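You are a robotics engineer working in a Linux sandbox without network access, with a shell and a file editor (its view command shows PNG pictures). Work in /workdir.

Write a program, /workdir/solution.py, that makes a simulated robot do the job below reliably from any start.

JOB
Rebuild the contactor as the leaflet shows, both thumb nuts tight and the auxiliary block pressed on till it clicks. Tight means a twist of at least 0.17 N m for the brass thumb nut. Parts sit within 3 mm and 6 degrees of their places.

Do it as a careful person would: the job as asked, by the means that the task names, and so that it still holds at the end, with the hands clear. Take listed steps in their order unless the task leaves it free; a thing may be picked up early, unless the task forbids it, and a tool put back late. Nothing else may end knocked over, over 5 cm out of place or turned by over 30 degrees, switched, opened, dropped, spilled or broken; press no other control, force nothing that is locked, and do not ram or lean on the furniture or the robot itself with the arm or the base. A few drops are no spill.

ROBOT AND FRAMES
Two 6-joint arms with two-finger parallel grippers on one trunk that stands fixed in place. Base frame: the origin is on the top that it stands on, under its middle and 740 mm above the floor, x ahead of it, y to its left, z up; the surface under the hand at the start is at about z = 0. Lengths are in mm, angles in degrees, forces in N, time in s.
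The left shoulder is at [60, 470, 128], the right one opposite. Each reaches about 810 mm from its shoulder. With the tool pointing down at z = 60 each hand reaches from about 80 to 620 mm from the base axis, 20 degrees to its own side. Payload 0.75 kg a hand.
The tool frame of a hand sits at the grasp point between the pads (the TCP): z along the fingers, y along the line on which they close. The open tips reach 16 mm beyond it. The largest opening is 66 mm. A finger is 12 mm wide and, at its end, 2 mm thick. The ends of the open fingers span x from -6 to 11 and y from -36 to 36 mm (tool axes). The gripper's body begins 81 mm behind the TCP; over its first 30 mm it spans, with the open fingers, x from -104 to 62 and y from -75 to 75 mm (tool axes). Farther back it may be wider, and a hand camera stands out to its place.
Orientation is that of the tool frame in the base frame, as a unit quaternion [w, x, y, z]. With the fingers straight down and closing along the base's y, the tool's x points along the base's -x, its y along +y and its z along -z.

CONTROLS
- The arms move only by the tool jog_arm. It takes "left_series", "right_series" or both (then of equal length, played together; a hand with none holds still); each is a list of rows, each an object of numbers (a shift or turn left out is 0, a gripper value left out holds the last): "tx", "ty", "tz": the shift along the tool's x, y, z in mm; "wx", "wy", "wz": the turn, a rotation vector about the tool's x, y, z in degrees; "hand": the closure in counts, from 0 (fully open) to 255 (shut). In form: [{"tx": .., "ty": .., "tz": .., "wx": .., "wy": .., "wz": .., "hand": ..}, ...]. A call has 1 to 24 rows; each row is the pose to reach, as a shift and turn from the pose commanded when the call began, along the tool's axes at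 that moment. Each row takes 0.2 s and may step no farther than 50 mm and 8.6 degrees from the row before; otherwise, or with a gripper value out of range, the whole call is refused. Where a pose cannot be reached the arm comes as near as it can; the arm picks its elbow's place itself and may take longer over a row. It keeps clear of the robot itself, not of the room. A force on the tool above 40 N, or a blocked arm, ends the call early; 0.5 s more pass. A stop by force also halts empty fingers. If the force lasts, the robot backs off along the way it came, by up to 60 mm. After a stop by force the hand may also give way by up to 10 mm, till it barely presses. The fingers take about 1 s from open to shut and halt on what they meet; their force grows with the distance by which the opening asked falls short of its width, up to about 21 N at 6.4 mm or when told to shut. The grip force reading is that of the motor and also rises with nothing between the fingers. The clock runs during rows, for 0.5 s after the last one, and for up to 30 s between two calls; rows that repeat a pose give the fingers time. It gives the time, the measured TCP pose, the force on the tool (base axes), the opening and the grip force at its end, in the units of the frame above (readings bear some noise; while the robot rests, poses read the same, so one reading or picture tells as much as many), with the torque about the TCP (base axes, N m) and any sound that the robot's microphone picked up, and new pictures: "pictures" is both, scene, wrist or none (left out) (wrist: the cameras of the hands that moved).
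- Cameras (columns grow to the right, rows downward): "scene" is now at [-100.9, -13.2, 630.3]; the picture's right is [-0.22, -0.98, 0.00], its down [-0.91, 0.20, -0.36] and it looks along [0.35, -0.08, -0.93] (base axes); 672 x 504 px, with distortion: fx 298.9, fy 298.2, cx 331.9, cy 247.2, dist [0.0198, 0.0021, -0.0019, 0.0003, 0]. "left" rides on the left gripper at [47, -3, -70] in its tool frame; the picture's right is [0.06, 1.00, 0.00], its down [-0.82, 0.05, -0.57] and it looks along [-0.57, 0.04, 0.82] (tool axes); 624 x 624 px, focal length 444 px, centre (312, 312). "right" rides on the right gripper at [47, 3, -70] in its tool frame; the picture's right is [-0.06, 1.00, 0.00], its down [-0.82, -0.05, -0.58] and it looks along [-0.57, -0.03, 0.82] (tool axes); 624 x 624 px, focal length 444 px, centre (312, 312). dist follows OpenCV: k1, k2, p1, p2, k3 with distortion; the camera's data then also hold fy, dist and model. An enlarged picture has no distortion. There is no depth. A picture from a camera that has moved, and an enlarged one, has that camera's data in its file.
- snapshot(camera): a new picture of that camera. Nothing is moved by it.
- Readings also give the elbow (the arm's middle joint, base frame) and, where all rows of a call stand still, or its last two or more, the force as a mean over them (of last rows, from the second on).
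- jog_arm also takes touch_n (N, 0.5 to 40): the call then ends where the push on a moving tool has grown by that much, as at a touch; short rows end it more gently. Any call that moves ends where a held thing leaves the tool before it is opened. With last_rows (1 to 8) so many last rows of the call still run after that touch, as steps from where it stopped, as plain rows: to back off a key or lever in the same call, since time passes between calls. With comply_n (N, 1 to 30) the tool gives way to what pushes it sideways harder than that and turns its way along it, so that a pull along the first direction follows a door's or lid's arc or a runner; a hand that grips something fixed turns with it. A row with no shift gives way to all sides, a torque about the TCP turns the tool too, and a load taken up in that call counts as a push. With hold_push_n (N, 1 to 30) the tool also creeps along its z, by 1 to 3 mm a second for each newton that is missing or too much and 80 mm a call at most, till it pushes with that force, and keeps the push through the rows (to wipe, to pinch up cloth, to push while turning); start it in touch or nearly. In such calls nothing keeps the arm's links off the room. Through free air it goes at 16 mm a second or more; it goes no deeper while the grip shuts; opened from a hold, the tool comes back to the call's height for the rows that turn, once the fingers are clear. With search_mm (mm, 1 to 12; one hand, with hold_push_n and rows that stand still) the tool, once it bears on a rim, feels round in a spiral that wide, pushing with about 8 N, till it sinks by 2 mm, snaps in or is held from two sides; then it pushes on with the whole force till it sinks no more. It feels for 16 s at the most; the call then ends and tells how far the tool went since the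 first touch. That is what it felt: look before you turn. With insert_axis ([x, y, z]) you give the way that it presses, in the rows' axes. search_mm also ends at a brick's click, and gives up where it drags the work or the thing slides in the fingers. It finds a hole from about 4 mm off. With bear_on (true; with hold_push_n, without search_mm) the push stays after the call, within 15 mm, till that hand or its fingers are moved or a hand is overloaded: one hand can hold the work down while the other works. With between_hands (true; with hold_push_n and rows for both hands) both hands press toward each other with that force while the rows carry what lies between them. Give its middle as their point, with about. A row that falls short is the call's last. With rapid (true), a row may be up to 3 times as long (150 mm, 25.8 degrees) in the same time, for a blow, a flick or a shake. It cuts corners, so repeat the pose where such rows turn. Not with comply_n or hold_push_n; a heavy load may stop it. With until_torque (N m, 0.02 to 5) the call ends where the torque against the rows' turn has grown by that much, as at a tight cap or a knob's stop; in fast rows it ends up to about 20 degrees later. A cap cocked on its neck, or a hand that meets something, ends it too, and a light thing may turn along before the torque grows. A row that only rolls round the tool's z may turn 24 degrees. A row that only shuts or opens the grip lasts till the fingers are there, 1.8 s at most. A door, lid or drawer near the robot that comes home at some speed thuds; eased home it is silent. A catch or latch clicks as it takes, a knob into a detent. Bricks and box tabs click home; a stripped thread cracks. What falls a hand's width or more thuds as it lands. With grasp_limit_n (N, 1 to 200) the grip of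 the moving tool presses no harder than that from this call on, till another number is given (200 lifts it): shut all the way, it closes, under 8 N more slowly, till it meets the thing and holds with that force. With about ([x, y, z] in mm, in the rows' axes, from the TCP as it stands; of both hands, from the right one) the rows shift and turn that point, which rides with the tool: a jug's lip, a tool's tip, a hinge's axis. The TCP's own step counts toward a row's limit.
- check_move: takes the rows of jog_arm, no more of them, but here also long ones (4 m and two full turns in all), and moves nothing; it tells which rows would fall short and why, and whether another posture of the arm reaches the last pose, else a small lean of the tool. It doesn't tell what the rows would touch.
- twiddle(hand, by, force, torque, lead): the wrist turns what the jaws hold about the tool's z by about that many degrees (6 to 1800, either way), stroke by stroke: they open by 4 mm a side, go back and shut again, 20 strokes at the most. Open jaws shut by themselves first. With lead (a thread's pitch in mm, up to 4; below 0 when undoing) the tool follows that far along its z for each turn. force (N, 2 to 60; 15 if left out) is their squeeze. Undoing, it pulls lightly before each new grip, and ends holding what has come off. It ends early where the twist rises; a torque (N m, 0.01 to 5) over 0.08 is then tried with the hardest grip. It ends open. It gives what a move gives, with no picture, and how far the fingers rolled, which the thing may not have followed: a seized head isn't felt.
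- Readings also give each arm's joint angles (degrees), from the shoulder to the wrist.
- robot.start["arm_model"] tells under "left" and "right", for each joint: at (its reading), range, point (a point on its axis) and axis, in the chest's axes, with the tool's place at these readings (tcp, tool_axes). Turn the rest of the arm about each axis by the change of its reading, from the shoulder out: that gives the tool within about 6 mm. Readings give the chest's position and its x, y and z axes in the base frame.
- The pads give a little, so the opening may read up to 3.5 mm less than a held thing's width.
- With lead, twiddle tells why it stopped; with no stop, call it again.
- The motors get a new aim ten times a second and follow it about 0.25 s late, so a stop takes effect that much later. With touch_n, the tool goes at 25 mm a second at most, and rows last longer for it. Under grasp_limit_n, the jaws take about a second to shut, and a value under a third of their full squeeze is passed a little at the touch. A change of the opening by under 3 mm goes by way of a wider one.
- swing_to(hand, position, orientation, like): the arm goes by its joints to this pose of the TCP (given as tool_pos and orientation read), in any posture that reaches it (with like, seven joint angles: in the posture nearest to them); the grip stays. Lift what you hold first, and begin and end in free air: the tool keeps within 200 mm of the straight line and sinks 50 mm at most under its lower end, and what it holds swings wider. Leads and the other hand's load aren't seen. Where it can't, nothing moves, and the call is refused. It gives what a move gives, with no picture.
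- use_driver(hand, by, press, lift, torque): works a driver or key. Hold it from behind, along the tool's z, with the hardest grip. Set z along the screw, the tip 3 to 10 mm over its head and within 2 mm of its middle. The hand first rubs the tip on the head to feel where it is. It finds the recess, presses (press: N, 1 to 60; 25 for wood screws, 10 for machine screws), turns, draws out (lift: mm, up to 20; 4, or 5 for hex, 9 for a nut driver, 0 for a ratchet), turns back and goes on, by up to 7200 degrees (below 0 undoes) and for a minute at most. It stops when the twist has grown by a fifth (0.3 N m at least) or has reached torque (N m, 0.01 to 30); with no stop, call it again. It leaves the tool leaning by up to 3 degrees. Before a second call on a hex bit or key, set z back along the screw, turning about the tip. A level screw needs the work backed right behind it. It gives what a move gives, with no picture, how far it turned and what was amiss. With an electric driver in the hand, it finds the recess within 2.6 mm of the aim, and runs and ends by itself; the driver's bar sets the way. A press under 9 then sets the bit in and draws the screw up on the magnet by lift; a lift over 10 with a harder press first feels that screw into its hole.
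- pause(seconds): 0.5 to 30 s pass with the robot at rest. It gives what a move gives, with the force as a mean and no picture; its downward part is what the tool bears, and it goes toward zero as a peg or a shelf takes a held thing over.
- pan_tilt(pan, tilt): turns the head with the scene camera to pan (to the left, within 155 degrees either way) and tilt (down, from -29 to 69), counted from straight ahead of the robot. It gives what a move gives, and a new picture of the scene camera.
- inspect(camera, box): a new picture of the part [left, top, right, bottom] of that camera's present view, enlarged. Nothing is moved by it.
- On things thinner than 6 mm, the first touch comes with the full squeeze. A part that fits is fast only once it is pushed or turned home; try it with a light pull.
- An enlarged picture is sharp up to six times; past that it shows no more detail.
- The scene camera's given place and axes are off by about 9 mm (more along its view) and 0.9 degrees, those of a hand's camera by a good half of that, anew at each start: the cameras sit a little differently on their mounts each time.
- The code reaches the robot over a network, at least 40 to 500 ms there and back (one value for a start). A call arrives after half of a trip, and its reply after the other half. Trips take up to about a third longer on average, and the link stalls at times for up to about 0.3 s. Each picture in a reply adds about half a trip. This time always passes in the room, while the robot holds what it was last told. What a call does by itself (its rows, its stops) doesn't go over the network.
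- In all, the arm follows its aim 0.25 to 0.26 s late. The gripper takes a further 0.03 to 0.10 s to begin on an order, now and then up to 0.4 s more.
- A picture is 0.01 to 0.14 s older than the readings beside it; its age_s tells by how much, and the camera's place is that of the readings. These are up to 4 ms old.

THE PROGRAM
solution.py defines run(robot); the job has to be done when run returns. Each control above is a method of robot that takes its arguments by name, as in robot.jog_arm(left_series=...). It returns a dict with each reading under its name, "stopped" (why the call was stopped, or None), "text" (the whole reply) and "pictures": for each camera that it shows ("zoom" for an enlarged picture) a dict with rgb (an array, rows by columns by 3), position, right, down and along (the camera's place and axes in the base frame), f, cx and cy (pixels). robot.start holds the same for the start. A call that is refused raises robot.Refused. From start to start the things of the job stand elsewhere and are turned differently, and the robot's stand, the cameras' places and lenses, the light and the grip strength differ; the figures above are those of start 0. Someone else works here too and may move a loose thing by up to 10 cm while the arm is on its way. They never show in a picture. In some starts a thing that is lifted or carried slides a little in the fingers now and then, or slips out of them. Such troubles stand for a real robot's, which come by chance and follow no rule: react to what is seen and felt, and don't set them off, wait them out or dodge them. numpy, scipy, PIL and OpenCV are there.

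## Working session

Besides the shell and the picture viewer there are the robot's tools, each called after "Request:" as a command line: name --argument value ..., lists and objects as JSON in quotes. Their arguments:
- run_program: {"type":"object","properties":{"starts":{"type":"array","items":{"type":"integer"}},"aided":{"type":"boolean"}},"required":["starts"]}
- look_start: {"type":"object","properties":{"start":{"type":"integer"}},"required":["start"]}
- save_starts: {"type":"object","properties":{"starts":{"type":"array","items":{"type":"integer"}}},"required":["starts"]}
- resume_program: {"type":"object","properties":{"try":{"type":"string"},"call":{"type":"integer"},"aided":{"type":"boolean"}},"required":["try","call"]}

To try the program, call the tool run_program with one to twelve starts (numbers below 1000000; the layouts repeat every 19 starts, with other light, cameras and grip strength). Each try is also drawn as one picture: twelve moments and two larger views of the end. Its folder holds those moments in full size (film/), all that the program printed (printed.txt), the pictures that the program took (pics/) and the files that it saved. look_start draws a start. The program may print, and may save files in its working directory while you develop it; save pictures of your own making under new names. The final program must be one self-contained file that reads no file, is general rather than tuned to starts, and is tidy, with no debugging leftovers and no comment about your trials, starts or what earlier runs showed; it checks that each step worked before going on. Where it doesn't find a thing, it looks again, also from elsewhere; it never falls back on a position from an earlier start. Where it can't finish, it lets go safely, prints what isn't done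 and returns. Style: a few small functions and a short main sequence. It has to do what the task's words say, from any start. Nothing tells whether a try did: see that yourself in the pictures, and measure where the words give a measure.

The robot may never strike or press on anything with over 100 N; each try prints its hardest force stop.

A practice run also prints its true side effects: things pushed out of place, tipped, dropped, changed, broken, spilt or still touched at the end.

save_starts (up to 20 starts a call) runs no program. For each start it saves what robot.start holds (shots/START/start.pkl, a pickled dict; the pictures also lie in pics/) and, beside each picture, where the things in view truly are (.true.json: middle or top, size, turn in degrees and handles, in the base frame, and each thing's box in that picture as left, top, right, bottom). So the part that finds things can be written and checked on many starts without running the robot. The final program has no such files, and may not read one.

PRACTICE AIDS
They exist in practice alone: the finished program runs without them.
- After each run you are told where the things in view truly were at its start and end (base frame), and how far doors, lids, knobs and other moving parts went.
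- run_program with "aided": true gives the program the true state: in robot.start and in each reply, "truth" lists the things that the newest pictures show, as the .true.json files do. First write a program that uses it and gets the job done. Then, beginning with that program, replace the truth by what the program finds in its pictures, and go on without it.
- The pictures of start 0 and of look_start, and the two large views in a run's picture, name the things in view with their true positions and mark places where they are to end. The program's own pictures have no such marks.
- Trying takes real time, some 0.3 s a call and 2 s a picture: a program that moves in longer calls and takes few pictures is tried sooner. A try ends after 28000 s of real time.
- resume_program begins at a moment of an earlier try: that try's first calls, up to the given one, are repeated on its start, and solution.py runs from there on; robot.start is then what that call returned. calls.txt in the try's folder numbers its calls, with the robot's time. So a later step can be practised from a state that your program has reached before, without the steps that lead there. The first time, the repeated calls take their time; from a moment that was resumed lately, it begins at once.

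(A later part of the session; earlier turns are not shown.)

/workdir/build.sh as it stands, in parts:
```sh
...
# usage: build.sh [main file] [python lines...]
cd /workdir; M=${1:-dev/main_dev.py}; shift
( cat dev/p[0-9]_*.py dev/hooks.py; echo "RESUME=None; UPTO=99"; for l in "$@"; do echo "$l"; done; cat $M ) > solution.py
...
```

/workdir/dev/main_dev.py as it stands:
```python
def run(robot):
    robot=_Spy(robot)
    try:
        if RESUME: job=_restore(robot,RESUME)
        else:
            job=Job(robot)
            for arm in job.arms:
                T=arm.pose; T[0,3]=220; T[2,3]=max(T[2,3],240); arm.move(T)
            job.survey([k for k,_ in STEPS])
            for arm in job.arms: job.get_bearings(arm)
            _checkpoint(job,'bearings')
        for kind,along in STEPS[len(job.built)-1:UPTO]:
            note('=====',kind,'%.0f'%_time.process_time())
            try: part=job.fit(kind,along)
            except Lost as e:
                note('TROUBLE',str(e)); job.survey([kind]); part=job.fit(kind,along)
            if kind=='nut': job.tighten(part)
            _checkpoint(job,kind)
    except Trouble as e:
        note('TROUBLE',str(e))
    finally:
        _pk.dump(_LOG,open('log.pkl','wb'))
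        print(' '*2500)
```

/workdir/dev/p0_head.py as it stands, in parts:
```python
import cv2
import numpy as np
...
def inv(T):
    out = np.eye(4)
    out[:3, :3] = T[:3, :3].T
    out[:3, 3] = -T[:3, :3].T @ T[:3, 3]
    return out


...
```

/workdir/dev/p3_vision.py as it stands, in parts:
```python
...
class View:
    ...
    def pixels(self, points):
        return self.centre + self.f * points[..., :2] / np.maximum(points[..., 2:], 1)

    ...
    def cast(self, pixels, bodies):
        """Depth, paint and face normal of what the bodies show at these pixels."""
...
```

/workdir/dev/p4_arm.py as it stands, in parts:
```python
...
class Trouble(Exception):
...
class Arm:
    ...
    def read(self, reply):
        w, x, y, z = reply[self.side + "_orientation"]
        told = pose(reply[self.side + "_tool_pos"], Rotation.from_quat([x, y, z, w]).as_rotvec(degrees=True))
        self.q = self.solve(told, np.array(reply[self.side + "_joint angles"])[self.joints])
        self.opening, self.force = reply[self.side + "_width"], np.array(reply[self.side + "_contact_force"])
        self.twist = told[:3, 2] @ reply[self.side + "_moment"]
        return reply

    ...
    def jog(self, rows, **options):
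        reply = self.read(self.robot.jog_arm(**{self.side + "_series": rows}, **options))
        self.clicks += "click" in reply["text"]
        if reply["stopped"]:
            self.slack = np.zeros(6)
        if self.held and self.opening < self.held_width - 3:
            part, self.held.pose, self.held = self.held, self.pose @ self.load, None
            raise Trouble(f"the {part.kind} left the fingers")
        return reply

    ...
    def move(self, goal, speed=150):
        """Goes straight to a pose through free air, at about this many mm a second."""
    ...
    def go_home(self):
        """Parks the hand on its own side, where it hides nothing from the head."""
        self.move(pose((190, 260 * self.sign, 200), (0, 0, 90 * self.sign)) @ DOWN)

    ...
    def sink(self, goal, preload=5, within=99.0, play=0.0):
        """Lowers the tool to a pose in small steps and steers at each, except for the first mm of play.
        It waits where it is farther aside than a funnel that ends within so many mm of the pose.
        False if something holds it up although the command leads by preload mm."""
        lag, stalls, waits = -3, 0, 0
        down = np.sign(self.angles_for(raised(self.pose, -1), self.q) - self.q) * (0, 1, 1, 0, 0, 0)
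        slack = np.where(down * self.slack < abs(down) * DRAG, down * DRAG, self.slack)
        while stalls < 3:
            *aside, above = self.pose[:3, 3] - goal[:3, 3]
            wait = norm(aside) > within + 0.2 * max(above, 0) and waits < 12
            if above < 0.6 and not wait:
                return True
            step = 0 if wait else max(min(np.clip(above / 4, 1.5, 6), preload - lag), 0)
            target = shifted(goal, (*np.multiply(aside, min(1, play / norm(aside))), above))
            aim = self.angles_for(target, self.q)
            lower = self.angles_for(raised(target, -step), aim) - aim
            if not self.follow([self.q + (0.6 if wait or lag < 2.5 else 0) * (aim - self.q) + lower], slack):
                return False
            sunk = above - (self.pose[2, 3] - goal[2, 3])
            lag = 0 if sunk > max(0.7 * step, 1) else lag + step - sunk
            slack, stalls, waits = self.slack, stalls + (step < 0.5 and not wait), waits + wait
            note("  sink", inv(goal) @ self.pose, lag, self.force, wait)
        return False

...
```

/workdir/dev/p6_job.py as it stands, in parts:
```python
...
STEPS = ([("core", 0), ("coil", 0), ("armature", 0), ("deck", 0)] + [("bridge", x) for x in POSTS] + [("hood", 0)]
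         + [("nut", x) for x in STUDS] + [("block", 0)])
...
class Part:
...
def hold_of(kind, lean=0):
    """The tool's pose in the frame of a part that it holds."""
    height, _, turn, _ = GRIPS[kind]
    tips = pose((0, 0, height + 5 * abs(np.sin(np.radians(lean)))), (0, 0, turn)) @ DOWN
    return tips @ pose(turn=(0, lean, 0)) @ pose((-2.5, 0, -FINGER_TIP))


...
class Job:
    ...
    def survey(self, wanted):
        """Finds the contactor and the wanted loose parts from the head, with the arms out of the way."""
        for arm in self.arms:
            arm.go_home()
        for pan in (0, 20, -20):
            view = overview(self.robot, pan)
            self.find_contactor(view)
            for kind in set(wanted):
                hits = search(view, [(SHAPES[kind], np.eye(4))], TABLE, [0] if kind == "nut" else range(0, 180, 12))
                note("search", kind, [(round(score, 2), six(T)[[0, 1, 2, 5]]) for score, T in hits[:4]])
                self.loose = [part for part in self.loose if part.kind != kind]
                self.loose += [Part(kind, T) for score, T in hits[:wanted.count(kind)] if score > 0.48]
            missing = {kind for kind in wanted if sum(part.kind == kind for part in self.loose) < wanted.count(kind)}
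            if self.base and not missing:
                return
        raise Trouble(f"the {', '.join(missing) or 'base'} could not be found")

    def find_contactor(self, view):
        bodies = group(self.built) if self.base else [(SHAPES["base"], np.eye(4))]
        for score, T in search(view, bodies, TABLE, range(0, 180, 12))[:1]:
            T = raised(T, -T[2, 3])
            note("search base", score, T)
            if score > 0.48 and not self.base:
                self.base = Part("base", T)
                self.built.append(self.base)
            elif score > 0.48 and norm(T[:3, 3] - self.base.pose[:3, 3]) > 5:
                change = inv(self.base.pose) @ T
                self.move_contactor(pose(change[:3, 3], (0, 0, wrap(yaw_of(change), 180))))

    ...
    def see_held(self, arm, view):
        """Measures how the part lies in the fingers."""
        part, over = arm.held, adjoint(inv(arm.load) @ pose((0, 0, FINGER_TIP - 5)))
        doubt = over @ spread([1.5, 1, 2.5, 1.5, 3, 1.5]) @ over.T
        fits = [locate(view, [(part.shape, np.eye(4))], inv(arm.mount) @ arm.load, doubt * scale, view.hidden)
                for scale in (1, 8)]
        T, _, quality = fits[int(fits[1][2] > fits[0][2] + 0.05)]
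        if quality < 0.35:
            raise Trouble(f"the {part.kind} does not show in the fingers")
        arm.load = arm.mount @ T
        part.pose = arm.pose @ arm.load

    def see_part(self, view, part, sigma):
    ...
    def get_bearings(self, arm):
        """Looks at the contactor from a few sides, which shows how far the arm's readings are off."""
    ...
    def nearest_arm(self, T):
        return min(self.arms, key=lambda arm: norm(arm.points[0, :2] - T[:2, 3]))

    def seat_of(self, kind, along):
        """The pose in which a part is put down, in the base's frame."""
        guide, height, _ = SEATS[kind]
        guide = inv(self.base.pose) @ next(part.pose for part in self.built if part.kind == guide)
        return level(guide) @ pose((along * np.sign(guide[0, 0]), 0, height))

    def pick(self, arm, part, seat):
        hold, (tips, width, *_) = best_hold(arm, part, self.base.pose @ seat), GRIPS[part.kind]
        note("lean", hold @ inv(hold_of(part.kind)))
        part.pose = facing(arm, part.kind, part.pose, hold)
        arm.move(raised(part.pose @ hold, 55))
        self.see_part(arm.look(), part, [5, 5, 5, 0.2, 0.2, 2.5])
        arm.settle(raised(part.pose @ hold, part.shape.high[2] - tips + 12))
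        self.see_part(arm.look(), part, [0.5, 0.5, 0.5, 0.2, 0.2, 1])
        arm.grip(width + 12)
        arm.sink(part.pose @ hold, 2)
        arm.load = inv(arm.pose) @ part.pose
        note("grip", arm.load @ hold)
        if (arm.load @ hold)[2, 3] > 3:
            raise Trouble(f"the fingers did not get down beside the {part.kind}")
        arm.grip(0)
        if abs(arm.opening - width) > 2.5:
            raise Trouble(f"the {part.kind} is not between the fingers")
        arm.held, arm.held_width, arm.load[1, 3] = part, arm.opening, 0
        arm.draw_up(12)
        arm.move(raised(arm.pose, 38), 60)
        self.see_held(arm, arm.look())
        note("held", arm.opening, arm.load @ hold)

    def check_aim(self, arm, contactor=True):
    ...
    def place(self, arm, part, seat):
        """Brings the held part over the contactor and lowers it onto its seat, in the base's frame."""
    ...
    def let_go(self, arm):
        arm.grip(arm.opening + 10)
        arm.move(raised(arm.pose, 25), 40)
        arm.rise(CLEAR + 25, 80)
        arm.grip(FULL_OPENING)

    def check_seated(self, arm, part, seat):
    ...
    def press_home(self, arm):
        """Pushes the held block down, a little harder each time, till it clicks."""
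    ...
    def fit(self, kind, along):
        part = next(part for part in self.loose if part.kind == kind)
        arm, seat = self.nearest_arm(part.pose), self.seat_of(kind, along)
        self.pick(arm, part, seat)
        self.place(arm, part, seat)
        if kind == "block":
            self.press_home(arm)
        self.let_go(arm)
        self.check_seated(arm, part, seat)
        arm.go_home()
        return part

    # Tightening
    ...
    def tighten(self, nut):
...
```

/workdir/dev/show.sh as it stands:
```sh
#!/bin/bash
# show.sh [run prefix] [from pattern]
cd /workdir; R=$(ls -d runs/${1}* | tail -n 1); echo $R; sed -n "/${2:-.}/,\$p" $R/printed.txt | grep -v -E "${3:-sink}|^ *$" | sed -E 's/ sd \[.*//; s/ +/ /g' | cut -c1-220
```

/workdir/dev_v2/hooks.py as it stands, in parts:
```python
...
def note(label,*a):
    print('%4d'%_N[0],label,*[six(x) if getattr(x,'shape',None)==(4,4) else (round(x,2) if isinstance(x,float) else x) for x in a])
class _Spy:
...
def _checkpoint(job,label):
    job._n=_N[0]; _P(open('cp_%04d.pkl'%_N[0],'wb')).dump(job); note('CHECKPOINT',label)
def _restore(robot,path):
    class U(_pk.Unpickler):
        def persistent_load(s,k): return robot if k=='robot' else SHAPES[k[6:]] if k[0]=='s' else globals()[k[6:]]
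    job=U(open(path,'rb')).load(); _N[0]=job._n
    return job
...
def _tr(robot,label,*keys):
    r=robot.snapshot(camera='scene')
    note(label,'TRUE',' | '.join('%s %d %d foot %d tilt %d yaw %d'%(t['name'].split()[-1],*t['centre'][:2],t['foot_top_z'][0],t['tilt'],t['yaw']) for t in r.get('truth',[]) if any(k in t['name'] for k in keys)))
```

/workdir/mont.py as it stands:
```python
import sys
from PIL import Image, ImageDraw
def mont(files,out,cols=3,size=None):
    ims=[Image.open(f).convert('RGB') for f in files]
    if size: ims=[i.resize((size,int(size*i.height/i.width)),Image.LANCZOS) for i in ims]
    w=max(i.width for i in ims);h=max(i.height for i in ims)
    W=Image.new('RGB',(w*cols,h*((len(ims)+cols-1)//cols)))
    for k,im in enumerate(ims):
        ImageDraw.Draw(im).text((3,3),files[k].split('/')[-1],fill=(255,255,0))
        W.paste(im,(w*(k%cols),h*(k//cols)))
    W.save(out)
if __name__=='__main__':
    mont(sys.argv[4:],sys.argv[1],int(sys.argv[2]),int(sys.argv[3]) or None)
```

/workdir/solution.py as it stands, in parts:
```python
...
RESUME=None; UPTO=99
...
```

```bash
cd /workdir; dev/show.sh 024_start4 "^ *146 chi" "XXXX" | head -32; python3 - <<'E'
import pickle,numpy as np
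np.set_printoptions(suppress=True,precision=1,linewidth=200)
L=pickle.load(open('runs/024_start4/log.pkl','rb'))
for i in range(130,152):
    n,kw,r=L[i]; s='left' if 'left_series' in kw else 'right'
    print(i+1,s,np.array(r[s+'_tool_pos']),np.array(r[s+'_joint angles']),np.array(r[s+'_contact_force']),np.array(r[s+'_elbow']))
print(L[140][2]['text'])
E
```

```text
runs/024_start4
 146 chi 0.21
 147 sink [ 10.13 -0.95 -39.95 -0.35 -0.11 0.08] 0 [0. 0.7 0.3] False
 148 sink [ 9.89 -1.87 -35.27 0.06 0.14 0.03] 0 [0.4 0.9 0.3] False
 149 sink [ 8.22 -1.57 -29.23 -0.1 -0.02 0.01] 0 [0.4 2.5 0.2] False
 150 sink [ 7.15 -1.31 -25.07 -0.12 -0.02 0.14] 0 [0.7 0.9 0.8] False
 151 sink [ 5.15 -1.17 -20.13 -0.12 -0.01 0.2 ] 0 [1.2 0.9 0.2] False
 152 sink [ 4.36 -1.16 -13.4 -0.06 0.09 0.37] 0 [1. 0.4 0.4] False
 153 sink [ 3.45 -0.26 -11.72 0.21 -0.15 0.2 ] 1.65 [0.3 1.1 0.3] False
 154 sink [ 2.2 -0.35 -9.26 0.23 -0.16 0.07] 0 [0.1 0.7 0.1] False
 155 sink [ 2.06 0.08 -7.17 0.14 0.1 0.14] 0 [0.9 0.6 0.4] False
 156 sink [ 0.88 1.3 -4.36 -0.14 0.07 -0.27] 0 [0.1 1.1 0. ] False
 157 sink [ 0.65 1.53 -2.26 -0.21 -0.01 -0.33] 0 [0.2 1.7 0. ] False
 158 sink [ 0.45 0.82 -2.13 0.12 0. -0.29] -0.18 [0.1 0.2 0.7] True
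 159 sink [ 0.46 0.85 -0.59 0.11 0.17 -0.28] 0 [ 0.9 -1.2 0.1] False
 160 sink [ 1.01 1.4 1.94 -0.15 0.57 -0.22] 0 [-0.7 -2.5 -1. ] True
 161 sink [ 0.79 1.3 1.99 -0.15 0.57 -0.22] -0.1 [-0.2 -5.7 -1.7] True
 162 sink [-1.05 0.76 1.99 -0. 0.08 -0.02] -0.58 [ 1. -1.6 -1.5] True
 163 sink [-1.27 0.66 2.03 -0. 0.08 -0.02] -0.68 [-0.1 0.5 -1.1] True
 164 sink [-1.29 0.56 2.13 -0. 0.08 -0.02] -0.78 [ 0.1 -0.2 -1. ] True
 165 sink [-1.97 0.35 2.41 0.08 -0.16 0.01] -1.22 [0.6 2.5 0.6] True
 166 sink [-1.27 0.62 5.65 -0. 0.08 0.03] 0 [-0.4 5. -0.7] True
 167 sink [-1.21 0.63 5.73 -0.17 0.09 0.09] -0.06 [-0.7 3.6 -1.1] True
 168 sink [-1.21 0.63 5.73 -0.17 0.09 0.09] -0.06 [-0.7 3. -1.4] True
 169 sink [-1.09 0.53 5.66 -0.17 0.09 0.09] 0.04 [-0.6 2.5 -1.2] True
 170 sink [-1.3 0.53 5.72 -0.16 -0.09 0.02] -0.08 [-1.8 4.9 1.3] True
 171 sink [-0.03 -0.02 -0.01 -0.06 -0.17 -0.11] 0 [-1.1 2.5 0.2] False
 172 sink [ 5.04 -0.25 -17.69 0.09 0. -0.04] 0 [-1.6 0. 0.8] False
 173 sink [ 3.08 -0.43 -13.36 0.09 0.16 -0.01] 0 [-1.9 0.4 0.3] False
 174 sink [ 2.29 -0.21 -10.67 0.09 0.01 0.03] 0 [-1.5 1. 0.3] False
 175 sink [ 1.4 0.21 -7.63 0.1 0.34 -0.05] 0 [-2.2 -0.9 0.8] False
 176 sink [ 0.61 0.84 -4.67 -0.06 0.18 -0.02] 0 [-1.3 -1.1 0.2] False
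131 right [ 133.  -174.1   84.8] [ 78.6   5.1   0.  113.3  -4.   74.8   0.7] [ 0.1  0.3 -4.2] [  77.3 -388.7  422.9]
132 right [ 128.3 -137.8  156.8] [82.3  6.8  0.  96.6 -6.7 90.7 -6.6] [-0.6 -4.  -2.2] [  71.9 -377.4  419.6]
133 right [124.6  11.5 150.4] [ 84.9  39.5   0.   46.5  -6.5 108.7  -6.1] [ 0.5 -8.5 -4.2] [  78.5 -236.7  320.2]
134 right [125.1  12.8 151.4] [ 84.9  38.9   0.   47.3  -6.6 107.6  -6. ] [ 1.7 10.3  0.5] [  82.2 -238.4  322.3]
135 right [125.   12.6 151.3] [ 84.9  38.8   0.   47.4  -6.6 107.4  -6. ] [ 0.6 10.2  0. ] [  82.2 -238.4  322.3]
136 right [125.2  12.4 145.5] [ 84.9  38.1   0.   49.8  -6.6 105.3  -5.4] [ 0.5  9.6 -0.4] [  85.2 -242.4  328. ]
137 right [124.   11.7 140.6] [ 84.9  37.6   0.   51.4  -6.2 103.9  -5.4] [ 0.8  9.8 -0.3] [  76.3 -242.   329.2]
138 right [123.5  11.7 135.6] [ 84.9  37.4   0.   52.8  -6.1 102.7  -5.4] [ 0.2  9.6 -0.4] [  77.7 -241.7  328.1]
139 right [123.7  11.3 131. ] [ 84.9  37.3   0.   53.8  -6.1 101.7  -5.4] [ 0.9  9.5 -0.7] [  77.1 -241.4  332.6]
140 right [125.1  11.7 128.5] [ 84.8  37.2   0.   54.3  -6.1 100.9  -5.4] [ 1.1  7.  -1.2] [  80.3 -242.7  331. ]
141 right [125.7  10.5 127.6] [ 84.5  37.2   0.   54.6  -5.7 101.   -5.8] [ 0.5  3.8 -1.4] [  81.3 -243.9  331.9]
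142 right [126.2  11.6 127.3] [ 84.5  37.2   0.   54.6  -5.7 100.6  -5.8] [0.1 6.8 1. ] [  81.3 -243.9  331.9]
143 right [126.2  11.5 127.2] [ 84.5  37.2   0.   54.7  -5.7 100.6  -5.8] [ 0.9  5.2 -0.1] [  81.3 -243.9  331.9]
144 right [126.3  11.4 127.2] [ 84.5  37.2   0.   54.7  -5.7 100.6  -5.8] [-0.4  3.9 -0.3] [  81.3 -243.9  331.9]
145 right [126.3  11.3 127.2] [ 84.5  37.2   0.   54.7  -5.7 100.6  -5.8] [0.5 3.7 0. ] [  81.3 -243.9  331.9]
146 right [126.4  11.3 127.2] [ 84.5  37.2   0.   54.7  -5.7 100.6  -5.8] [-0.2  3.5 -1.5] [  81.3 -243.9  331.9]
147 right [126.2  12.  120.2] [84.5 37.6  0.  55.2 -5.7 99.9 -5.8] [0.  0.7 0.3] [  79.9 -242.2  328.2]
148 right [127.2  11.1 115.7] [84.5 37.7  0.  56.  -6.  99.2 -5.8] [0.4 0.9 0.3] [  82.4 -243.1  330.3]
149 right [127.   11.2 109.4] [84.5 37.7  0.  57.2 -5.9 97.9 -5.8] [0.4 2.5 0.2] [  82.4 -243.1  330.3]
150 right [126.8  11.2 105.1] [84.5 37.7  0.  58.  -5.9 97.  -5.7] [0.7 0.9 0.8] [  82.4 -243.1  330.3]
151 right [126.7  11.9  99.8] [84.5 38.1  0.  58.4 -5.9 96.3 -5.6] [1.2 0.9 0.2] [  82.1 -238.1  324.6]
152 right [126.8  11.   93.1] [84.6 38.2  0.  59.5 -6.  95.2 -5.4] [1.  0.4 0.4] [  82.1 -238.1  324.6]
time: 250.5
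left_tool_pos: [196.3, 250.2, 201.8]
left_orientation: [0.033, 0.711, 0.703, -0.003]
left_contact_force: [-0.7, -0.7, -1.3]
left_moment: [-0.02, 0.04, -0.02]
left_width: 66.1
left_finger_force: 0.0
left_joint angles: [58.6, -21.2, 0.0, 116.6, -0.5, 81.0, -32.0]
left_elbow: [32.1, 514.5, 430.4]
right_tool_pos: [125.7, 10.5, 127.6]
right_orientation: [-0.054, -0.701, 0.703, -0.108]
right_contact_force: [0.5, 3.8, -1.4]
right_moment: [-0.03, -0.05, 0.03]
right_width: 47.6
right_finger_force: 21.1
right_joint angles: [84.5, 37.2, 0.0, 54.6, -5.7, 101.0, -5.8]
right_elbow: [81.3, -243.9, 331.9]
right joints allow a turn about the tool's z of: [180.0, -170.0]
chest position: [-0.1, 0.1, 128.1]
chest axes: [[1.0, 0.0, 0.0], [0.0, 1.0, 0.0], [0.0, 0.0, 1.0]]
head pan, tilt: [0.0, 67.9]
```

```bash
cd /workdir; python3 - <<'E'
import re
p='dev/p4_arm.py'; s=open(p).read()
s=s.replace("""            step = 0 if wait else max(min(np.clip(above / 4, 1.5, 6), preload - lag), 0)
""","""            lead = preload + (4 if self.force[2] < 4 else 0)  # with no push it is only friction that holds it
            step = 0 if wait else max(min(np.clip(above / 4, 1.5, 6), lead - lag), 0)
""")
s=s.replace("""        reply = self.read(self.robot.jog_arm(**{self.side + "_series": rows}, **options))
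""","""        try:
            reply = self.read(self.robot.jog_arm(**{self.side + "_series": rows}, **options))
        except self.robot.Refused as refusal:
            raise Trouble(f"a move was refused ({refusal})") from None
""")
open(p,'w').write(s)
p='dev/p6_job.py'; s=open(p).read()
s=s.replace("""        if quality < 0.35:
            raise Trouble(f"the {part.kind} does not show in the fingers")
        arm.load = arm.mount @ T
        part.pose = arm.pose @ arm.load
""","""        if quality > 0.25:
            arm.load = arm.mount @ T
        part.pose = arm.pose @ arm.load
        note("load", arm.opening, arm.load @ arm.hold)
""")
s=s.replace("""        note("lean", hold @ inv(hold_of(part.kind)))
""","""        note("lean", hold @ inv(hold_of(part.kind)))
        arm.hold = hold
""")
s=s.replace("""        note("held", arm.opening, arm.load @ hold)
""","")
s=s.replace("""                self.loose = [part for part in self.loose if part.kind != kind]
                self.loose += [Part(kind, T) for score, T in hits[:wanted.count(kind)] if score > 0.48]
""","""                hits = [T for score, T in hits if score > 0.48 and not self.hides(view, T)]
                self.loose = [part for part in self.loose if part.kind != kind]
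                self.loose += [Part(kind, T) for T in hits[:wanted.count(kind)]]
""")
s=s.replace("""    def find_contactor(self, view):
""","""    def hides(self, view, T):
        \"\"\"Whether the contactor stands between the camera and a place.\"\"\"
        spot = inv(view.eye) @ T
        bodies = [(part.shape, inv(view.eye) @ part.pose) for part in self.built]
        return view.cast(view.pixels(spot[None, :3, 3]), bodies)[0][0] < spot[2, 3] - 25

    def find_contactor(self, view):
""")
s=s.replace("""        part = next(part for part in self.loose if part.kind == kind)
        arm, seat = self.nearest_arm(part.pose), self.seat_of(kind, along)
        self.pick(arm, part, seat)
        self.place(arm, part, seat)
        if kind == "block":
            self.press_home(arm)
        self.let_go(arm)
        self.check_seated(arm, part, seat)
        arm.go_home()
        return part
""","""        \"\"\"Puts a part on its seat. After a mishap it finds the part anew and begins again.\"\"\"
        for _ in range(4):
            part = next(part for part in self.loose if part.kind == kind)
            arm, seat = self.nearest_arm(part.pose), self.seat_of(kind, along)
            try:
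                self.pick(arm, part, seat)
                self.place(arm, part, seat)
                if kind == "block":
                    self.press_home(arm)
                self.let_go(arm)
                self.check_seated(arm, part, seat)
                arm.go_home()
                return part
            except Trouble as trouble:
                note("MISHAP", str(trouble), part.pose)
                _tr(self.robot, "mishap", kind[:3] if kind != "block" else "aux", "base")
                if arm.held:
                    raise
                self.let_go(arm)
                self.survey([kind] * sum(part.kind == kind for part in self.loose))
        raise Trouble(f"the {kind} could not be fitted")
""")
open(p,'w').write(s)
open('dev/main_dev.py','w').write('''def run(robot):
    robot=_Spy(robot)
    try:
        if RESUME: job=_restore(robot,RESUME)
        else:
            job=Job(robot)
            for arm in job.arms:
                T=arm.pose; T[0,3]=220; T[2,3]=max(T[2,3],240); arm.move(T)
            job.survey([k for k,_ in STEPS])
            for arm in job.arms: job.get_bearings(arm)
            _checkpoint(job,'bearings')
        for kind,along in STEPS[len(job.built)-1:UPTO]:
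            note('=====',kind,'%.0f'%_time.process_time())
            part=job.fit(kind,along)
            if kind=='nut': job.tighten(part)
            _checkpoint(job,kind)
    except Trouble as e:
        note('TROUBLE',str(e))
    finally:
        _pk.dump(_LOG,open('log.pkl','wb'))
        print(' '*2500)
''')
E
sed -i 's/^import cv2$/import cv2/' dev/p0_head.py; grep -n "setNumThreads\|OMP" dev/*.py | head; ./build.sh
```

```text
dev/hooks.py:60:    note('COMPARE arm',inv(seat)@part.pose,'head',inv(seat)@view.eye@T)
```

Request:
run_program --starts '[0,2,3,4]' --aided true

```text
start 0: the program ran to its end; ended at 223 s after 129 calls; force stops 0; side effects: ct coil is still touched; picture: runs/025_start0/film.png
truly, at the start (base frame, mm): contactor base middle [181.0, -48.0, 57.0], turned -88.0 degrees; iron core middle [18.0, 160.0, 28.0], turned -98.0 degrees; yellow coil middle [86.0, 135.0, 21.0], turned -112.0 degrees; red armature middle [163.0, 130.0, 31.0], turned -108.0 degrees; brown contact deck middle [12.0, -236.0, 16.0], turned -89.0 degrees; grey arc hood middle [102.0, -239.0, 25.0], turned -96.0 degrees; copper contact bridge middle [41.0, 253.0, 15.0], turned -99.0 degrees; copper contact bridge middle [111.0, 235.0, 15.0], turned -116.0 degrees; copper contact bridge middle [181.0, 218.0, 15.0], turned -95.0 degrees; brass thumb nut middle [7.0, -338.0, 18.0], turned -92.0 degrees; brass thumb nut middle [69.0, -340.0, 18.0], turned -92.0 degrees; white auxiliary block middle [149.0, -334.0, 27.0], turned -84.0 degrees; contactor leaflet middle [395.0, -181.0, 133.0], turned -87.0 degrees; magnet board middle [99.0, 189.0, 5.0], turned -104.0 degrees; housing board middle [79.0, -270.0, 9.0], turned -92.0 degrees
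truly, at the end (base frame, mm): contactor base middle [181.0, -48.0, 57.0], turned -88.0 degrees; iron core middle [182.0, -49.0, 31.0], turned -88.0 degrees; yellow coil middle [180.0, 103.0, 144.0], turned -88.0 degrees; red armature middle [163.0, 130.0, 31.0], turned -108.0 degrees; brown contact deck middle [12.0, -236.0, 16.0], turned -89.0 degrees; grey arc hood middle [102.0, -239.0, 25.0], turned -96.0 degrees; copper contact bridge middle [41.0, 253.0, 15.0], turned -99.0 degrees; copper contact bridge middle [111.0, 235.0, 15.0], turned -116.0 degrees; copper contact bridge middle [181.0, 218.0, 15.0], turned -95.0 degrees; brass thumb nut middle [7.0, -338.0, 18.0], turned -92.0 degrees; brass thumb nut middle [69.0, -340.0, 18.0], turned -92.0 degrees; white auxiliary block middle [149.0, -334.0, 27.0], turned -84.0 degrees; magnet board middle [99.0, 189.0, 5.0], turned -104.0 degrees; housing board middle [79.0, -270.0, 9.0], turned -92.0 degrees; contactor leaflet middle [395.0, -181.0, 133.0], turned -87.0 degrees

start 2: the program ran to its end; ended at 688 s after 515 calls; force stops 0; side effects: none; picture: runs/025_start2/film.png
truly, at the start (base frame, mm): contactor base middle [155.0, 38.0, 57.0], turned -117.0 degrees; iron core middle [48.0, 224.0, 28.0], turned -75.0 degrees; yellow coil middle [120.0, 228.0, 21.0], turned -89.0 degrees; red armature middle [193.0, 253.0, 31.0], turned -85.0 degrees; brown contact deck middle [92.0, -171.0, 16.0], turned -102.0 degrees; grey arc hood middle [179.0, -194.0, 25.0], turned -109.0 degrees; copper contact bridge middle [32.0, 319.0, 15.0], turned -76.0 degrees; copper contact bridge middle [103.0, 330.0, 15.0], turned -93.0 degrees; copper contact bridge middle [174.0,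 342.0, 15.0], turned -72.0 degrees; brass thumb nut middle [64.0, -269.0, 18.0], turned -105.0 degrees; brass thumb nut middle [123.0, -285.0, 18.0], turned -105.0 degrees; white auxiliary block middle [203.0, -298.0, 27.0], turned -97.0 degrees; magnet board middle [111.0, 283.0, 5.0], turned -81.0 degrees; housing board middle [149.0, -219.0, 9.0], turned -105.0 degrees; contactor leaflet middle [473.0, 58.0, 133.0], turned -99.0 degrees
truly, at the end (base frame, mm): contactor base middle [155.0, 38.0, 57.0], turned -117.0 degrees; iron core middle [155.0, 37.0, 31.0], turned -117.0 degrees; yellow coil middle [155.0, 37.0, 36.0], turned -117.0 degrees; red armature middle [155.0, 37.0, 74.0], turned -117.0 degrees; brown contact deck middle [155.0, 38.0, 76.0], turned -117.0 degrees; grey arc hood middle [179.0, -194.0, 25.0], turned -109.0 degrees; copper contact bridge middle [32.0, 319.0, 15.0], turned -76.0 degrees; copper contact bridge middle [145.0, 18.0, 91.0], turned -117.0 degrees; copper contact bridge middle [155.0, 37.0, 91.0], turned -117.0 degrees; brass thumb nut middle [64.0, -269.0, 18.0], turned -105.0 degrees; brass thumb nut middle [123.0, -285.0, 18.0], turned -105.0 degrees; white auxiliary block middle [203.0, -298.0, 27.0], turned -97.0 degrees; housing board middle [149.0, -219.0, 9.0], turned -105.0 degrees; magnet board middle [111.0, 283.0, 5.0], turned -81.0 degrees; contactor leaflet middle [473.0, 58.0, 133.0], turned -99.0 degrees

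start 3: the program ran to its end; ended at 723 s after 492 calls; force stops 0; side effects: none; picture: runs/025_start3/film.png
truly, at the start (base frame, mm): contactor base middle [158.0, 60.0, 57.0], turned -75.0 degrees; iron core middle [40.0, 226.0, 28.0], turned -84.0 degrees; yellow coil middle [112.0, 219.0, 21.0], turned -98.0 degrees; red armature middle [188.0, 231.0, 31.0], turned -94.0 degrees; brown contact deck middle [70.0, -180.0, 16.0], turned -90.0 degrees; grey arc hood middle [160.0, -185.0, 25.0], turned -97.0 degrees; copper contact bridge middle [41.0, 322.0, 15.0], turned -85.0 degrees; copper contact bridge middle [113.0, 322.0, 15.0], turned -102.0 degrees; copper contact bridge middle [185.0, 321.0, 15.0], turned -81.0 degrees; brass thumb nut middle [63.0, -282.0, 18.0], turned -93.0 degrees; brass thumb nut middle [125.0, -285.0, 18.0], turned -93.0 degrees; white auxiliary block middle [205.0, -281.0, 27.0], turned -85.0 degrees; magnet board middle [113.0, 274.0, 5.0], turned -90.0 degrees; housing board middle [136.0, -216.0, 9.0], turned -93.0 degrees; contactor leaflet middle [461.0, 98.0, 133.0], turned -95.0 degrees
truly, at the end (base frame, mm): contactor base middle [158.0, 59.0, 57.0], turned -75.0 degrees; yellow coil middle [158.0, 58.0, 36.0], turned -75.0 degrees; red armature middle [158.0, 58.0, 74.0], turned -75.0 degrees; brown contact deck middle [158.0, 59.0, 76.0], turned -75.0 degrees; grey arc hood middle [160.0, -184.0, 25.0], turned -97.0 degrees; copper contact bridge middle [152.0, 79.0, 91.0], turned -75.0 degrees; copper contact bridge middle [158.0, 58.0, 91.0], turned -75.0 degrees; copper contact bridge middle [164.0, 37.0, 91.0], turned -75.0 degrees; brass thumb nut middle [63.0, -282.0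, 18.0], turned -93.0 degrees; brass thumb nut middle [125.0, -285.0, 18.0], turned -93.0 degrees; white auxiliary block middle [205.0, -281.0, 27.0], turned -85.0 degrees; housing board middle [136.0, -215.0, 9.0], turned -93.0 degrees; magnet board middle [113.0, 274.0, 5.0], turned -90.0 degrees; contactor leaflet middle [461.0, 98.0, 133.0], turned -95.0 degrees

start 4: the program ran to its end; ended at 731 s after 480 calls; force stops 0; side effects: ct bridge is still touched; picture: runs/025_start4/film.png
truly, at the start (base frame, mm): contactor base middle [126.0, -4.0, 57.0], turned 90.0 degrees; iron core middle [199.0, -203.0, 28.0], turned 91.0 degrees; yellow coil middle [128.0, -190.0, 21.0], turned 77.0 degrees; red armature middle [51.0, -196.0, 31.0], turned 81.0 degrees; brown contact deck middle [187.0, 195.0, 16.0], turned 84.0 degrees; grey arc hood middle [98.0, 210.0, 25.0], turned 77.0 degrees; copper contact bridge middle [191.0, -299.0, 15.0], turned 90.0 degrees; copper contact bridge middle [119.0, -293.0, 15.0], turned 73.0 degrees; copper contact bridge middle [47.0, -286.0, 15.0], turned 94.0 degrees; brass thumb nut middle [205.0, 295.0, 18.0], turned 81.0 degrees; brass thumb nut middle [144.0, 305.0, 18.0], turned 81.0 degrees; white auxiliary block middle [64.0, 311.0, 27.0], turned 89.0 degrees; magnet board middle [123.0, -245.0, 5.0], turned 85.0 degrees; housing board middle [125.0, 238.0, 9.0], turned 81.0 degrees
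truly, at the end (base frame, mm): contactor base middle [126.0, -4.0, 57.0], turned 90.0 degrees; yellow coil middle [127.0, -4.0, 36.0], turned 90.0 degrees; red armature middle [126.0, -4.0, 74.0], turned 90.0 degrees; brown contact deck middle [126.0, -4.0, 76.0], turned 90.0 degrees; grey arc hood middle [97.0, 210.0, 25.0], turned 77.0 degrees; copper contact bridge middle [127.0, -25.0, 91.0], turned 90.0 degrees; copper contact bridge middle [127.0, -3.0, 91.0], turned 90.0 degrees; copper contact bridge middle [126.0, 19.0, 91.0], turned 90.0 degrees; brass thumb nut middle [204.0, 296.0, 18.0], turned 81.0 degrees; brass thumb nut middle [143.0, 306.0, 18.0], turned 81.0 degrees; white auxiliary block middle [63.0, 311.0, 27.0], turned 89.0 degrees; housing board middle [124.0, 238.0, 9.0], turned 81.0 degrees; magnet board middle [125.0, -245.0, 5.0], turned 85.0 degrees; contactor leaflet middle [-176.0, 51.0, 133.0], turned 91.0 degrees
```

```bash
cd /workdir; for s in 0 2 3 4; do echo "--- $s"; dev/show.sh 025_start$s "" "sink" | grep -E "=====|MISHAP|TROUBLE|TRUE|STOPPED|TEXT|search|seated|load|Error" | tail -n 32; done
```

```text
--- 0
 11 search base 0.89 [180.12 -49.07 0. 0. 0. 91.39]
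 11 search block [(0.84, array([ 146.58, -333.44, 10.16, 96.38])), (0.36, array([ 317.93, -149.35, 2.52, 77.9 ])), (0.33, array([ 18.72, 143.35, 7.39, 168.75]))]
 11 search deck [(0.78, array([ 9.66, -234.97, 11.74, 91.19])), (0.34, array([ 3.93, 166.59, 9.6 , 75.62]))]
 11 search hood [(0.88, array([ 101.49, -240.82, 3.85, 83.99])), (0.55, array([176.38, 7.86, 3.14, 1.29])), (np.float32(0.18), array([ -15.36, -222.64, 11.08, 87.94])), (np.float32(0.15), array([ 22.52, 127.6 , 5.69, 165
 11 search nut [(0.87, array([ 67.33, -340.45, 7.43, 0.8 ])), (0.85, array([ 5.32, -338.6 , 7.61, -0.43])), (np.float32(0.35), array([ 335.85, -167.64, 8.71, -0.16])), (np.float32(0.26), array([ 19.01, 148.95, 3.65, -0.3
 11 search core [(0.9, array([ 17.13, 158.78, 11.71, 81.65])), (np.float32(0.19), array([ -28.68, -232.43, 7.1 , 88.09])), (np.float32(0.17), array([ 9.51, 263.59, 2.96, 75.72]))]
 11 search coil [(0.9, array([ 86.45, 135.49, 6.1 , 67.64])), (0.37, array([ 107.71, -210.82, -3.15, 174.21])), (0.33, array([-10.29, 134.28, 4.71, 165.7 ])), (0.32, array([ 15.27, 127.83, 7.68, 81.75]))]
 11 search armature [(0.62, array([161.68, 128.23, 10.22, 71.61])), (np.float32(0.22), array([ -8.39, -214.71, 3.57, 91.13])), (np.float32(0.17), array([ 5.85, -176.78, 8.04, -1.79])), (np.float32(0.15), array([ 19.59, 1
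 11 search bridge [(0.91, array([113.4 , 237.15, 3.12, 63.16])), (0.9, array([ 42.62, 254.48, 5.2 , 80.58])), (0.89, array([182.96, 218.48, 4.39, 84.42])), (0.41, array([ -12.16, -248.83, 4.67, -0.68]))]
 25 ===== core 60
 47 load 13.6 [-0.57 0.1 -0.23 -0.1 0.15 0.24]
 54 load 13.6 [-0.59 0.14 -0.23 0.1 0.23 0.18]
 78 load 13.6 [-0.31 0.13 -0.25 -0.02 -0.19 0.1 ]
 102 load 13.6 [-0.19 0.11 -0.35 -0.52 -0.06 -0.23]
 107 seated [-0.25 -0.43 0.72 -0.43 -0.13 0.12]
 108 ===== coil 63
 127 load 47.7 [-0.31 -0.01 0.45 -0.69 -0.38 -0.18]
 128 MISHAP the left arm can't reach so far [ 88.68 139.54 55.8 -1.35 -0.12 67.99]
 129 mishap TRUE base 181 -48 foot 0 tilt 0 yaw -88 | coil 180 103 foot 131 tilt 2 yaw -88
 129 TROUBLE the left arm can't reach so far
--- 2
 235 seated [ 0.33 -0.39 -0.87 0.45 -0.62 -0.21]
 236 ===== armature 72
 256 load 12.5 [-0.72 0.26 -1.25 0.08 -0.22 -0.07]
 259 load 12.5 [-0.67 0.26 -1.34 0.2 -0.32 -0.03]
 273 load 12.5 [-0.68 0.27 -1.33 0.17 -0.26 -0.04]
 297 load 12.5 [-0.68 0.3 -1.38 0.23 -0.28 -0.04]
 302 seated [-0.34 -0.58 -0.07 -0.01 0.14 -0.06]
 303 ===== deck 75
 320 load 55.6 [ 0.33 -0.12 0.76 0.11 -0.15 -0.06]
 323 load 55.6 [ 0.43 -0.14 0.77 0.04 -0.12 -0.05]
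 355 load 55.6 [ 0.42 -0.18 0.77 -0.01 -0.02 -0.06]
 360 seated [ 0.41 0.29 0.45 0.27 -0.46 179.85]
 361 ===== bridge 78
 378 load 33.0 [-0.74 0.35 0.82 0.63 0.38 0.44]
 381 load 33.0 [-0.56 0.32 0.59 0.47 0.25 0.38]
 388 load 33.0 [-0.52 0.24 0.55 -0.11 0.18 0.04]
 418 load 33.0 [-0.58 0.23 0.6 -0.12 0.39 0.08]
 423 seated [-0.45 0.37 0.4 -0.2 0.16 0.07]
 424 ===== bridge 83
 441 load 32.7 [-1.35 0.4 -0.31 1.03 -0.45 0.59]
 444 load 32.7 [-1.14 0.4 -0.75 1.15 -0.24 0.78]
 453 load 32.7 [-1.22 0.35 -0.64 0.77 -0.21 0.61]
 483 load 32.7 [-1.25 0.35 -0.55 0.87 -0.2 0.71]
 488 MISHAP the contactor is not where it was [155.14 38.57 87.24 -0.14 -0.14 63.3 ]
 489 mishap TRUE base 155 38 foot 0 tilt 0 yaw -117 | bridge 32 319 foot 10 tilt 0 yaw -76 | bridge 145 18 foot 86 tilt 0 yaw -117 | bridge 155 37 foot 86 tilt 0 yaw -117
 501 search base 0.54 [156.71 41.08 0. 0. 0. 63.88]
 501 search bridge [(0.87, array([ 31.64, 318.87, 8.58, 104.36])), (0.56, array([ 184.52, 19.96, -4.56, -116.89])), (0.48, array([191.83, 42.56, 5.38, 61.21]))]
 508 search base 0.55 [155.64 41.24 0. 0. 0. 63.89]
 508 search bridge [(0.81, array([ 31.73, 319.45, 7.62, 103.86])), (0.61, array([181.16, 15.86, 4.82, 63.14])), (0.54, array([193.89, 38.59, 3.21, 62.25]))]
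 515 search base 0.56 [157.22 40.92 0. 0. 0. 63.67]
 515 search bridge [(0.92, array([ 31.9 , 319.68, 6.86, 103.96])), (0.53, array([ 188.19, 43.63, 12.65, -114.3 ])), (0.49, array([ 184.15, 24.86, -3.61, -117.26])), (0.37, array([177.32, 62.15, 8.38, 167.65]))]
 515 TROUBLE the bridge could not be found
--- 3
 227 ===== deck 72
 250 load 55.3 [ 1.18 -0.35 0.51 -0.43 0.03 -0.17]
 253 load 55.3 [ 1.24 -0.37 0.48 -0.41 0.12 -0.16]
 286 load 55.3 [ 1.19 -0.43 0.56 -0.61 0.53 -0.18]
 291 seated [ -0.25 -0.3 0.54 0.19 -0.37 179.81]
 292 ===== bridge 75
 312 load 32.9 [-0.35 0.01 1.2 -0.02 -0.59 -0.21]
 315 load 32.9 [-0.1 0.11 0.77 0.68 -0.6 0.14]
 325 load 32.9 [-0.04 0.14 0.63 0.89 -0.63 0.32]
 341 load 32.9 [-0.18 0.23 0.86 1.59 -0.43 0.54]
 346 seated [-0.37 -0.32 1.3 0.68 1.06 -0.01]
 347 ===== bridge 78
 364 load 32.8 [-1.25 0.12 0.3 0.47 -0.3 0.13]
 367 load 32.8 [-1.19 -0.03 0.21 -0.43 -0.26 -0.31]
 376 load 32.8 [-1.21 -0.05 0.22 -0.5 -0.21 -0.33]
 396 load 32.8 [-1.21 -0.1 0.24 -0.83 -0.16 -0.51]
 401 seated [-0.58 -0.65 -0.11 -0.76 -0.11 0.06]
 402 ===== bridge 83
 419 load 32.7 [-0.49 0.1 0.15 0.34 -0.25 0.08]
 422 load 32.7 [-0.37 0.05 -0.02 0.15 -0.37 -0.1 ]
 431 load 32.7 [-0.39 0.08 -0.07 0.28 -0.16 -0.01]
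 460 load 32.7 [-0.42 0.05 -0. 0.08 -0.08 -0.11]
 465 seated [ 2.2 0.55 -3.45 -0.54 -0.04 0.49]
 465 MISHAP the bridge is not on its seat [151.42 79.79 79.96 -0.35 -0.52 104.69]
 466 mishap TRUE base 158 59 foot 0 tilt 0 yaw -75 | bridge 152 79 foot 86 tilt 0 yaw -75 | bridge 158 58 foot 86 tilt 0 yaw -75 | bridge 164 37 foot 86 tilt 0 yaw -75
 478 search base 0.37 [157.76 61.23 0. 0. 0. 103.05]
 478 search bridge [(0.65, array([188.16, 61.23, 13.65, 104.59])), (0.64, array([201.95, 38.05, 3.88, 106.13]))]
 485 search base 0.36 [158.63 62.38 0. 0. 0. 105.17]
 485 search bridge [(0.67, array([184.85, 83. , 14.53, 105.18])), (0.63, array([195.06, 59.29, 8.09, 105.47])), (0.63, array([203.61, 34.89, 4.36, 105.46]))]
 492 search base 0.36 [163. 51. 0. 0. 0. 103.9]
 492 search bridge [(0.66, array([187.78, 63.91, 14.29, 105.05])), (0.63, array([200.13, 41.21, 6.63, 105.1 ])), (0.61, array([186.3 , 88.38, 8.16, 105.19]))]
 492 TROUBLE the bridge could not be found
--- 4
 180 seated [ 0.33 -0.26 -1.82 0.71 0.75 -179.72]
 181 ===== armature 67
 200 load 12.5 [ 0.69 0.03 0.03 0.03 -0.35 0.01]
 203 load 12.5 [ 0.78 0.04 -0.06 -0.13 -0.16 -0.05]
 217 load 12.5 [ 0.74 0.03 0.02 -0.06 -0.29 -0.02]
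 241 load 12.5 [ 0.74 0.08 -0.13 -0.01 -0.28 -0.12]
 246 seated [ 0.17 -0.3 0.69 -0.16 0.05 179.86]
 247 ===== deck 70
 269 load 55.4 [-0.62 0.37 -0.21 0.84 -0.15 0.11]
 272 load 55.4 [-0.58 0.27 -0.21 0.51 -0.07 0.06]
 300 load 55.4 [-0.66 0.32 -0.14 0.64 0.64 0.1 ]
 305 seated [-0.79 0.37 0.38 0.06 -0.22 -0.04]
 306 ===== bridge 73
 326 load 32.9 [-0.87 0.04 1.39 -0.59 -1.04 0.02]
 329 load 32.9 [-0.01 0.01 -0.08 0.09 -1.52 0.21]
 340 load 32.9 [-0.38 0.05 0.42 0.1 -0.91 0.27]
 360 load 32.9 [-0.49 0.14 0.69 0.82 -1.13 0.49]
 365 seated [-1. 0.53 -0.84 0.87 0.2 0.04]
 366 ===== bridge 77
 387 load 32.9 [-0.02 0.08 0.91 0.44 -0.68 0.23]
 390 load 32.9 [0.2 0.12 0.08 0.77 0.23 0.48]
 395 load 32.9 [0.1 0.16 0.1 0.89 0.77 0.56]
 413 load 32.9 [0.14 0.2 0.08 1.19 0.65 0.7 ]
 418 seated [-0.93 0.21 -1.31 0.2 0.05 0.15]
 419 ===== bridge 82
 436 load 32.8 [-0.08 -0. 0.9 -0. -1.22 0.33]
 439 load 32.8 [-0.06 0.12 0.5 0.9 -0.14 0.65]
 456 load 32.8 [-0. 0.15 0.12 0.92 0.36 0.82]
 479 load 32.8 [-0.01 0.14 0.2 0.9 0.17 0.68]
 479 MISHAP the contactor is not where it was [124.26 21.45 84.66 0.89 0.74 -89.83]
 480 mishap TRUE base 126 -4 foot 0 tilt 0 yaw 90 | bridge 127 -25 foot 86 tilt 0 yaw 90 | bridge 127 -3 foot 86 tilt 0 yaw 90 | bridge 126 19 foot 86 tilt 2 yaw 90
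 480 TROUBLE the contactor is not where it was
```

```bash
cd /workdir; python3 mont.py /tmp/m.png 3 640 runs/025_start2/fits/0483.jpg runs/025_start2/fits/0488.jpg runs/025_start3/fits/0460.jpg runs/025_start3/fits/0465.jpg runs/025_start4/fits/0456.jpg runs/025_start4/fits/0479.jpg; for s in 2 3 4; do dev/show.sh 025_start$s "===== deck" sink | grep -E "fit base|=====|chi" | paste -sd' ' | sed -E 's/\[[^]]*\]//g' | cut -c1-1200; done; dev/show.sh 025_start0 "===== coil" sink
```

```text
 303 ===== deck 75  323 fit base 0.83   323 chi 0.8  360 fit base 0.83   360 chi 0.77  361 ===== bridge 78  381 fit base 0.72   381 chi 1.03  388 fit base 0.68   388 chi 0.66  418 fit base 0.66   418 chi 3.31  423 fit base 0.78   423 chi 0.19  424 ===== bridge 83  444 fit base 0.7   444 chi 4.19  453 fit base 0.64   453 chi 2.55  483 fit base 0.54   483 chi 13.09  488 fit base 0.28   501 fit base 0.54   501 fit base 0.53   501 fit base 0.24   501 fit base 0.15   501 fit base 0.17   501 fit base 0.16   508 fit base 0.55   508 fit base 0.45   508 fit base 0.55   508 fit base 0.13   508 fit base 0.13   508 fit base 0.33   515 fit base 0.56   515 fit base 0.55   515 fit base 0.29   515 fit base 0.14   515 fit base 0.15   515 fit base 0.14 
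 227 ===== deck 72  253 fit base 0.91   253 chi 4.53  291 fit base 0.84   291 chi 3.72  292 ===== bridge 75  315 fit base 0.71   315 chi 2.06  325 fit base 0.64   325 chi 0.37  341 fit base 0.57   341 chi 1.91  346 fit base 0.73   346 chi 1.19  347 ===== bridge 78  367 fit base 0.78   367 chi 1.77  376 fit base 0.74   376 chi 0.73  396 fit base 0.67   396 chi 0.67  401 fit base 0.73   401 chi 0.68  402 ===== bridge 83  422 fit base 0.65   422 chi 0.82  431 fit base 0.6   431 chi 1.6  460 fit base 0.41   460 chi 7.9  465 fit base 0.43   465 chi 28.57  478 fit base 0.37   478 fit base 0.35   478 fit base 0.13   478 fit base 0.13   478 fit base 0.17   478 fit base 0.21   485 fit base 0.33   485 fit base 0.36   485 fit base 0.17   485 fit base 0.2   485 fit base 0.21   485 fit base 0.17   492 fit base 0.36   492 fit base 0.33   492 fit base 0.23   492 fit base 0.12   492 fit base 0.15   492 fit base 0.24 
 247 ===== deck 70  272 fit base 0.85   272 chi 2.13  305 fit base 0.81   305 chi 1.2  306 ===== bridge 73  329 fit base 0.67   329 chi 1.45  340 fit base 0.63   340 chi 1.07  360 fit base 0.59   360 chi 1.36  365 fit base 0.7   365 chi 2.5  366 ===== bridge 77  390 fit base 0.69   390 chi 1.16  395 fit base 0.61   395 chi 0.92  413 fit base 0.55   413 chi 2.62  418 fit base 0.71   418 chi 4.48  419 ===== bridge 82  439 fit base 0.66   439 chi 4.82  456 fit base 0.51   456 chi 3.95  479 fit base 0.36 
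runs/025_start0
 108 ===== coil 63
 108 lean [ 2.07 0. 1.57 0. -15. 0. ]
 110 fit coil 0.69 [ 2.5 -1.02 3.15 -0.2 -0.4 -0.25]
 113 fit coil 0.54 [-1.19 0.29 0.4 -0.14 1.19 0.07]
 123 grip [ 0.15 -0.45 -0.32 0.01 -0.04 0.17]
 127 fit coil 0.6 [-0.39 -0.29 -0.9 -0.76 0.35 0.16]
 127 fit coil 0.6 [-0.39 -0.29 -0.9 -0.78 0.35 0.16]
 127 load 47.7 [-0.31 -0.01 0.45 -0.69 -0.38 -0.18]
 128 MISHAP the left arm can't reach so far [ 88.68 139.54 55.8 -1.35 -0.12 67.99]
 129 mishap TRUE base 181 -48 foot 0 tilt 0 yaw -88 | coil 180 103 foot 131 tilt 2 yaw -88
 129 TROUBLE the left arm can't reach so far
```

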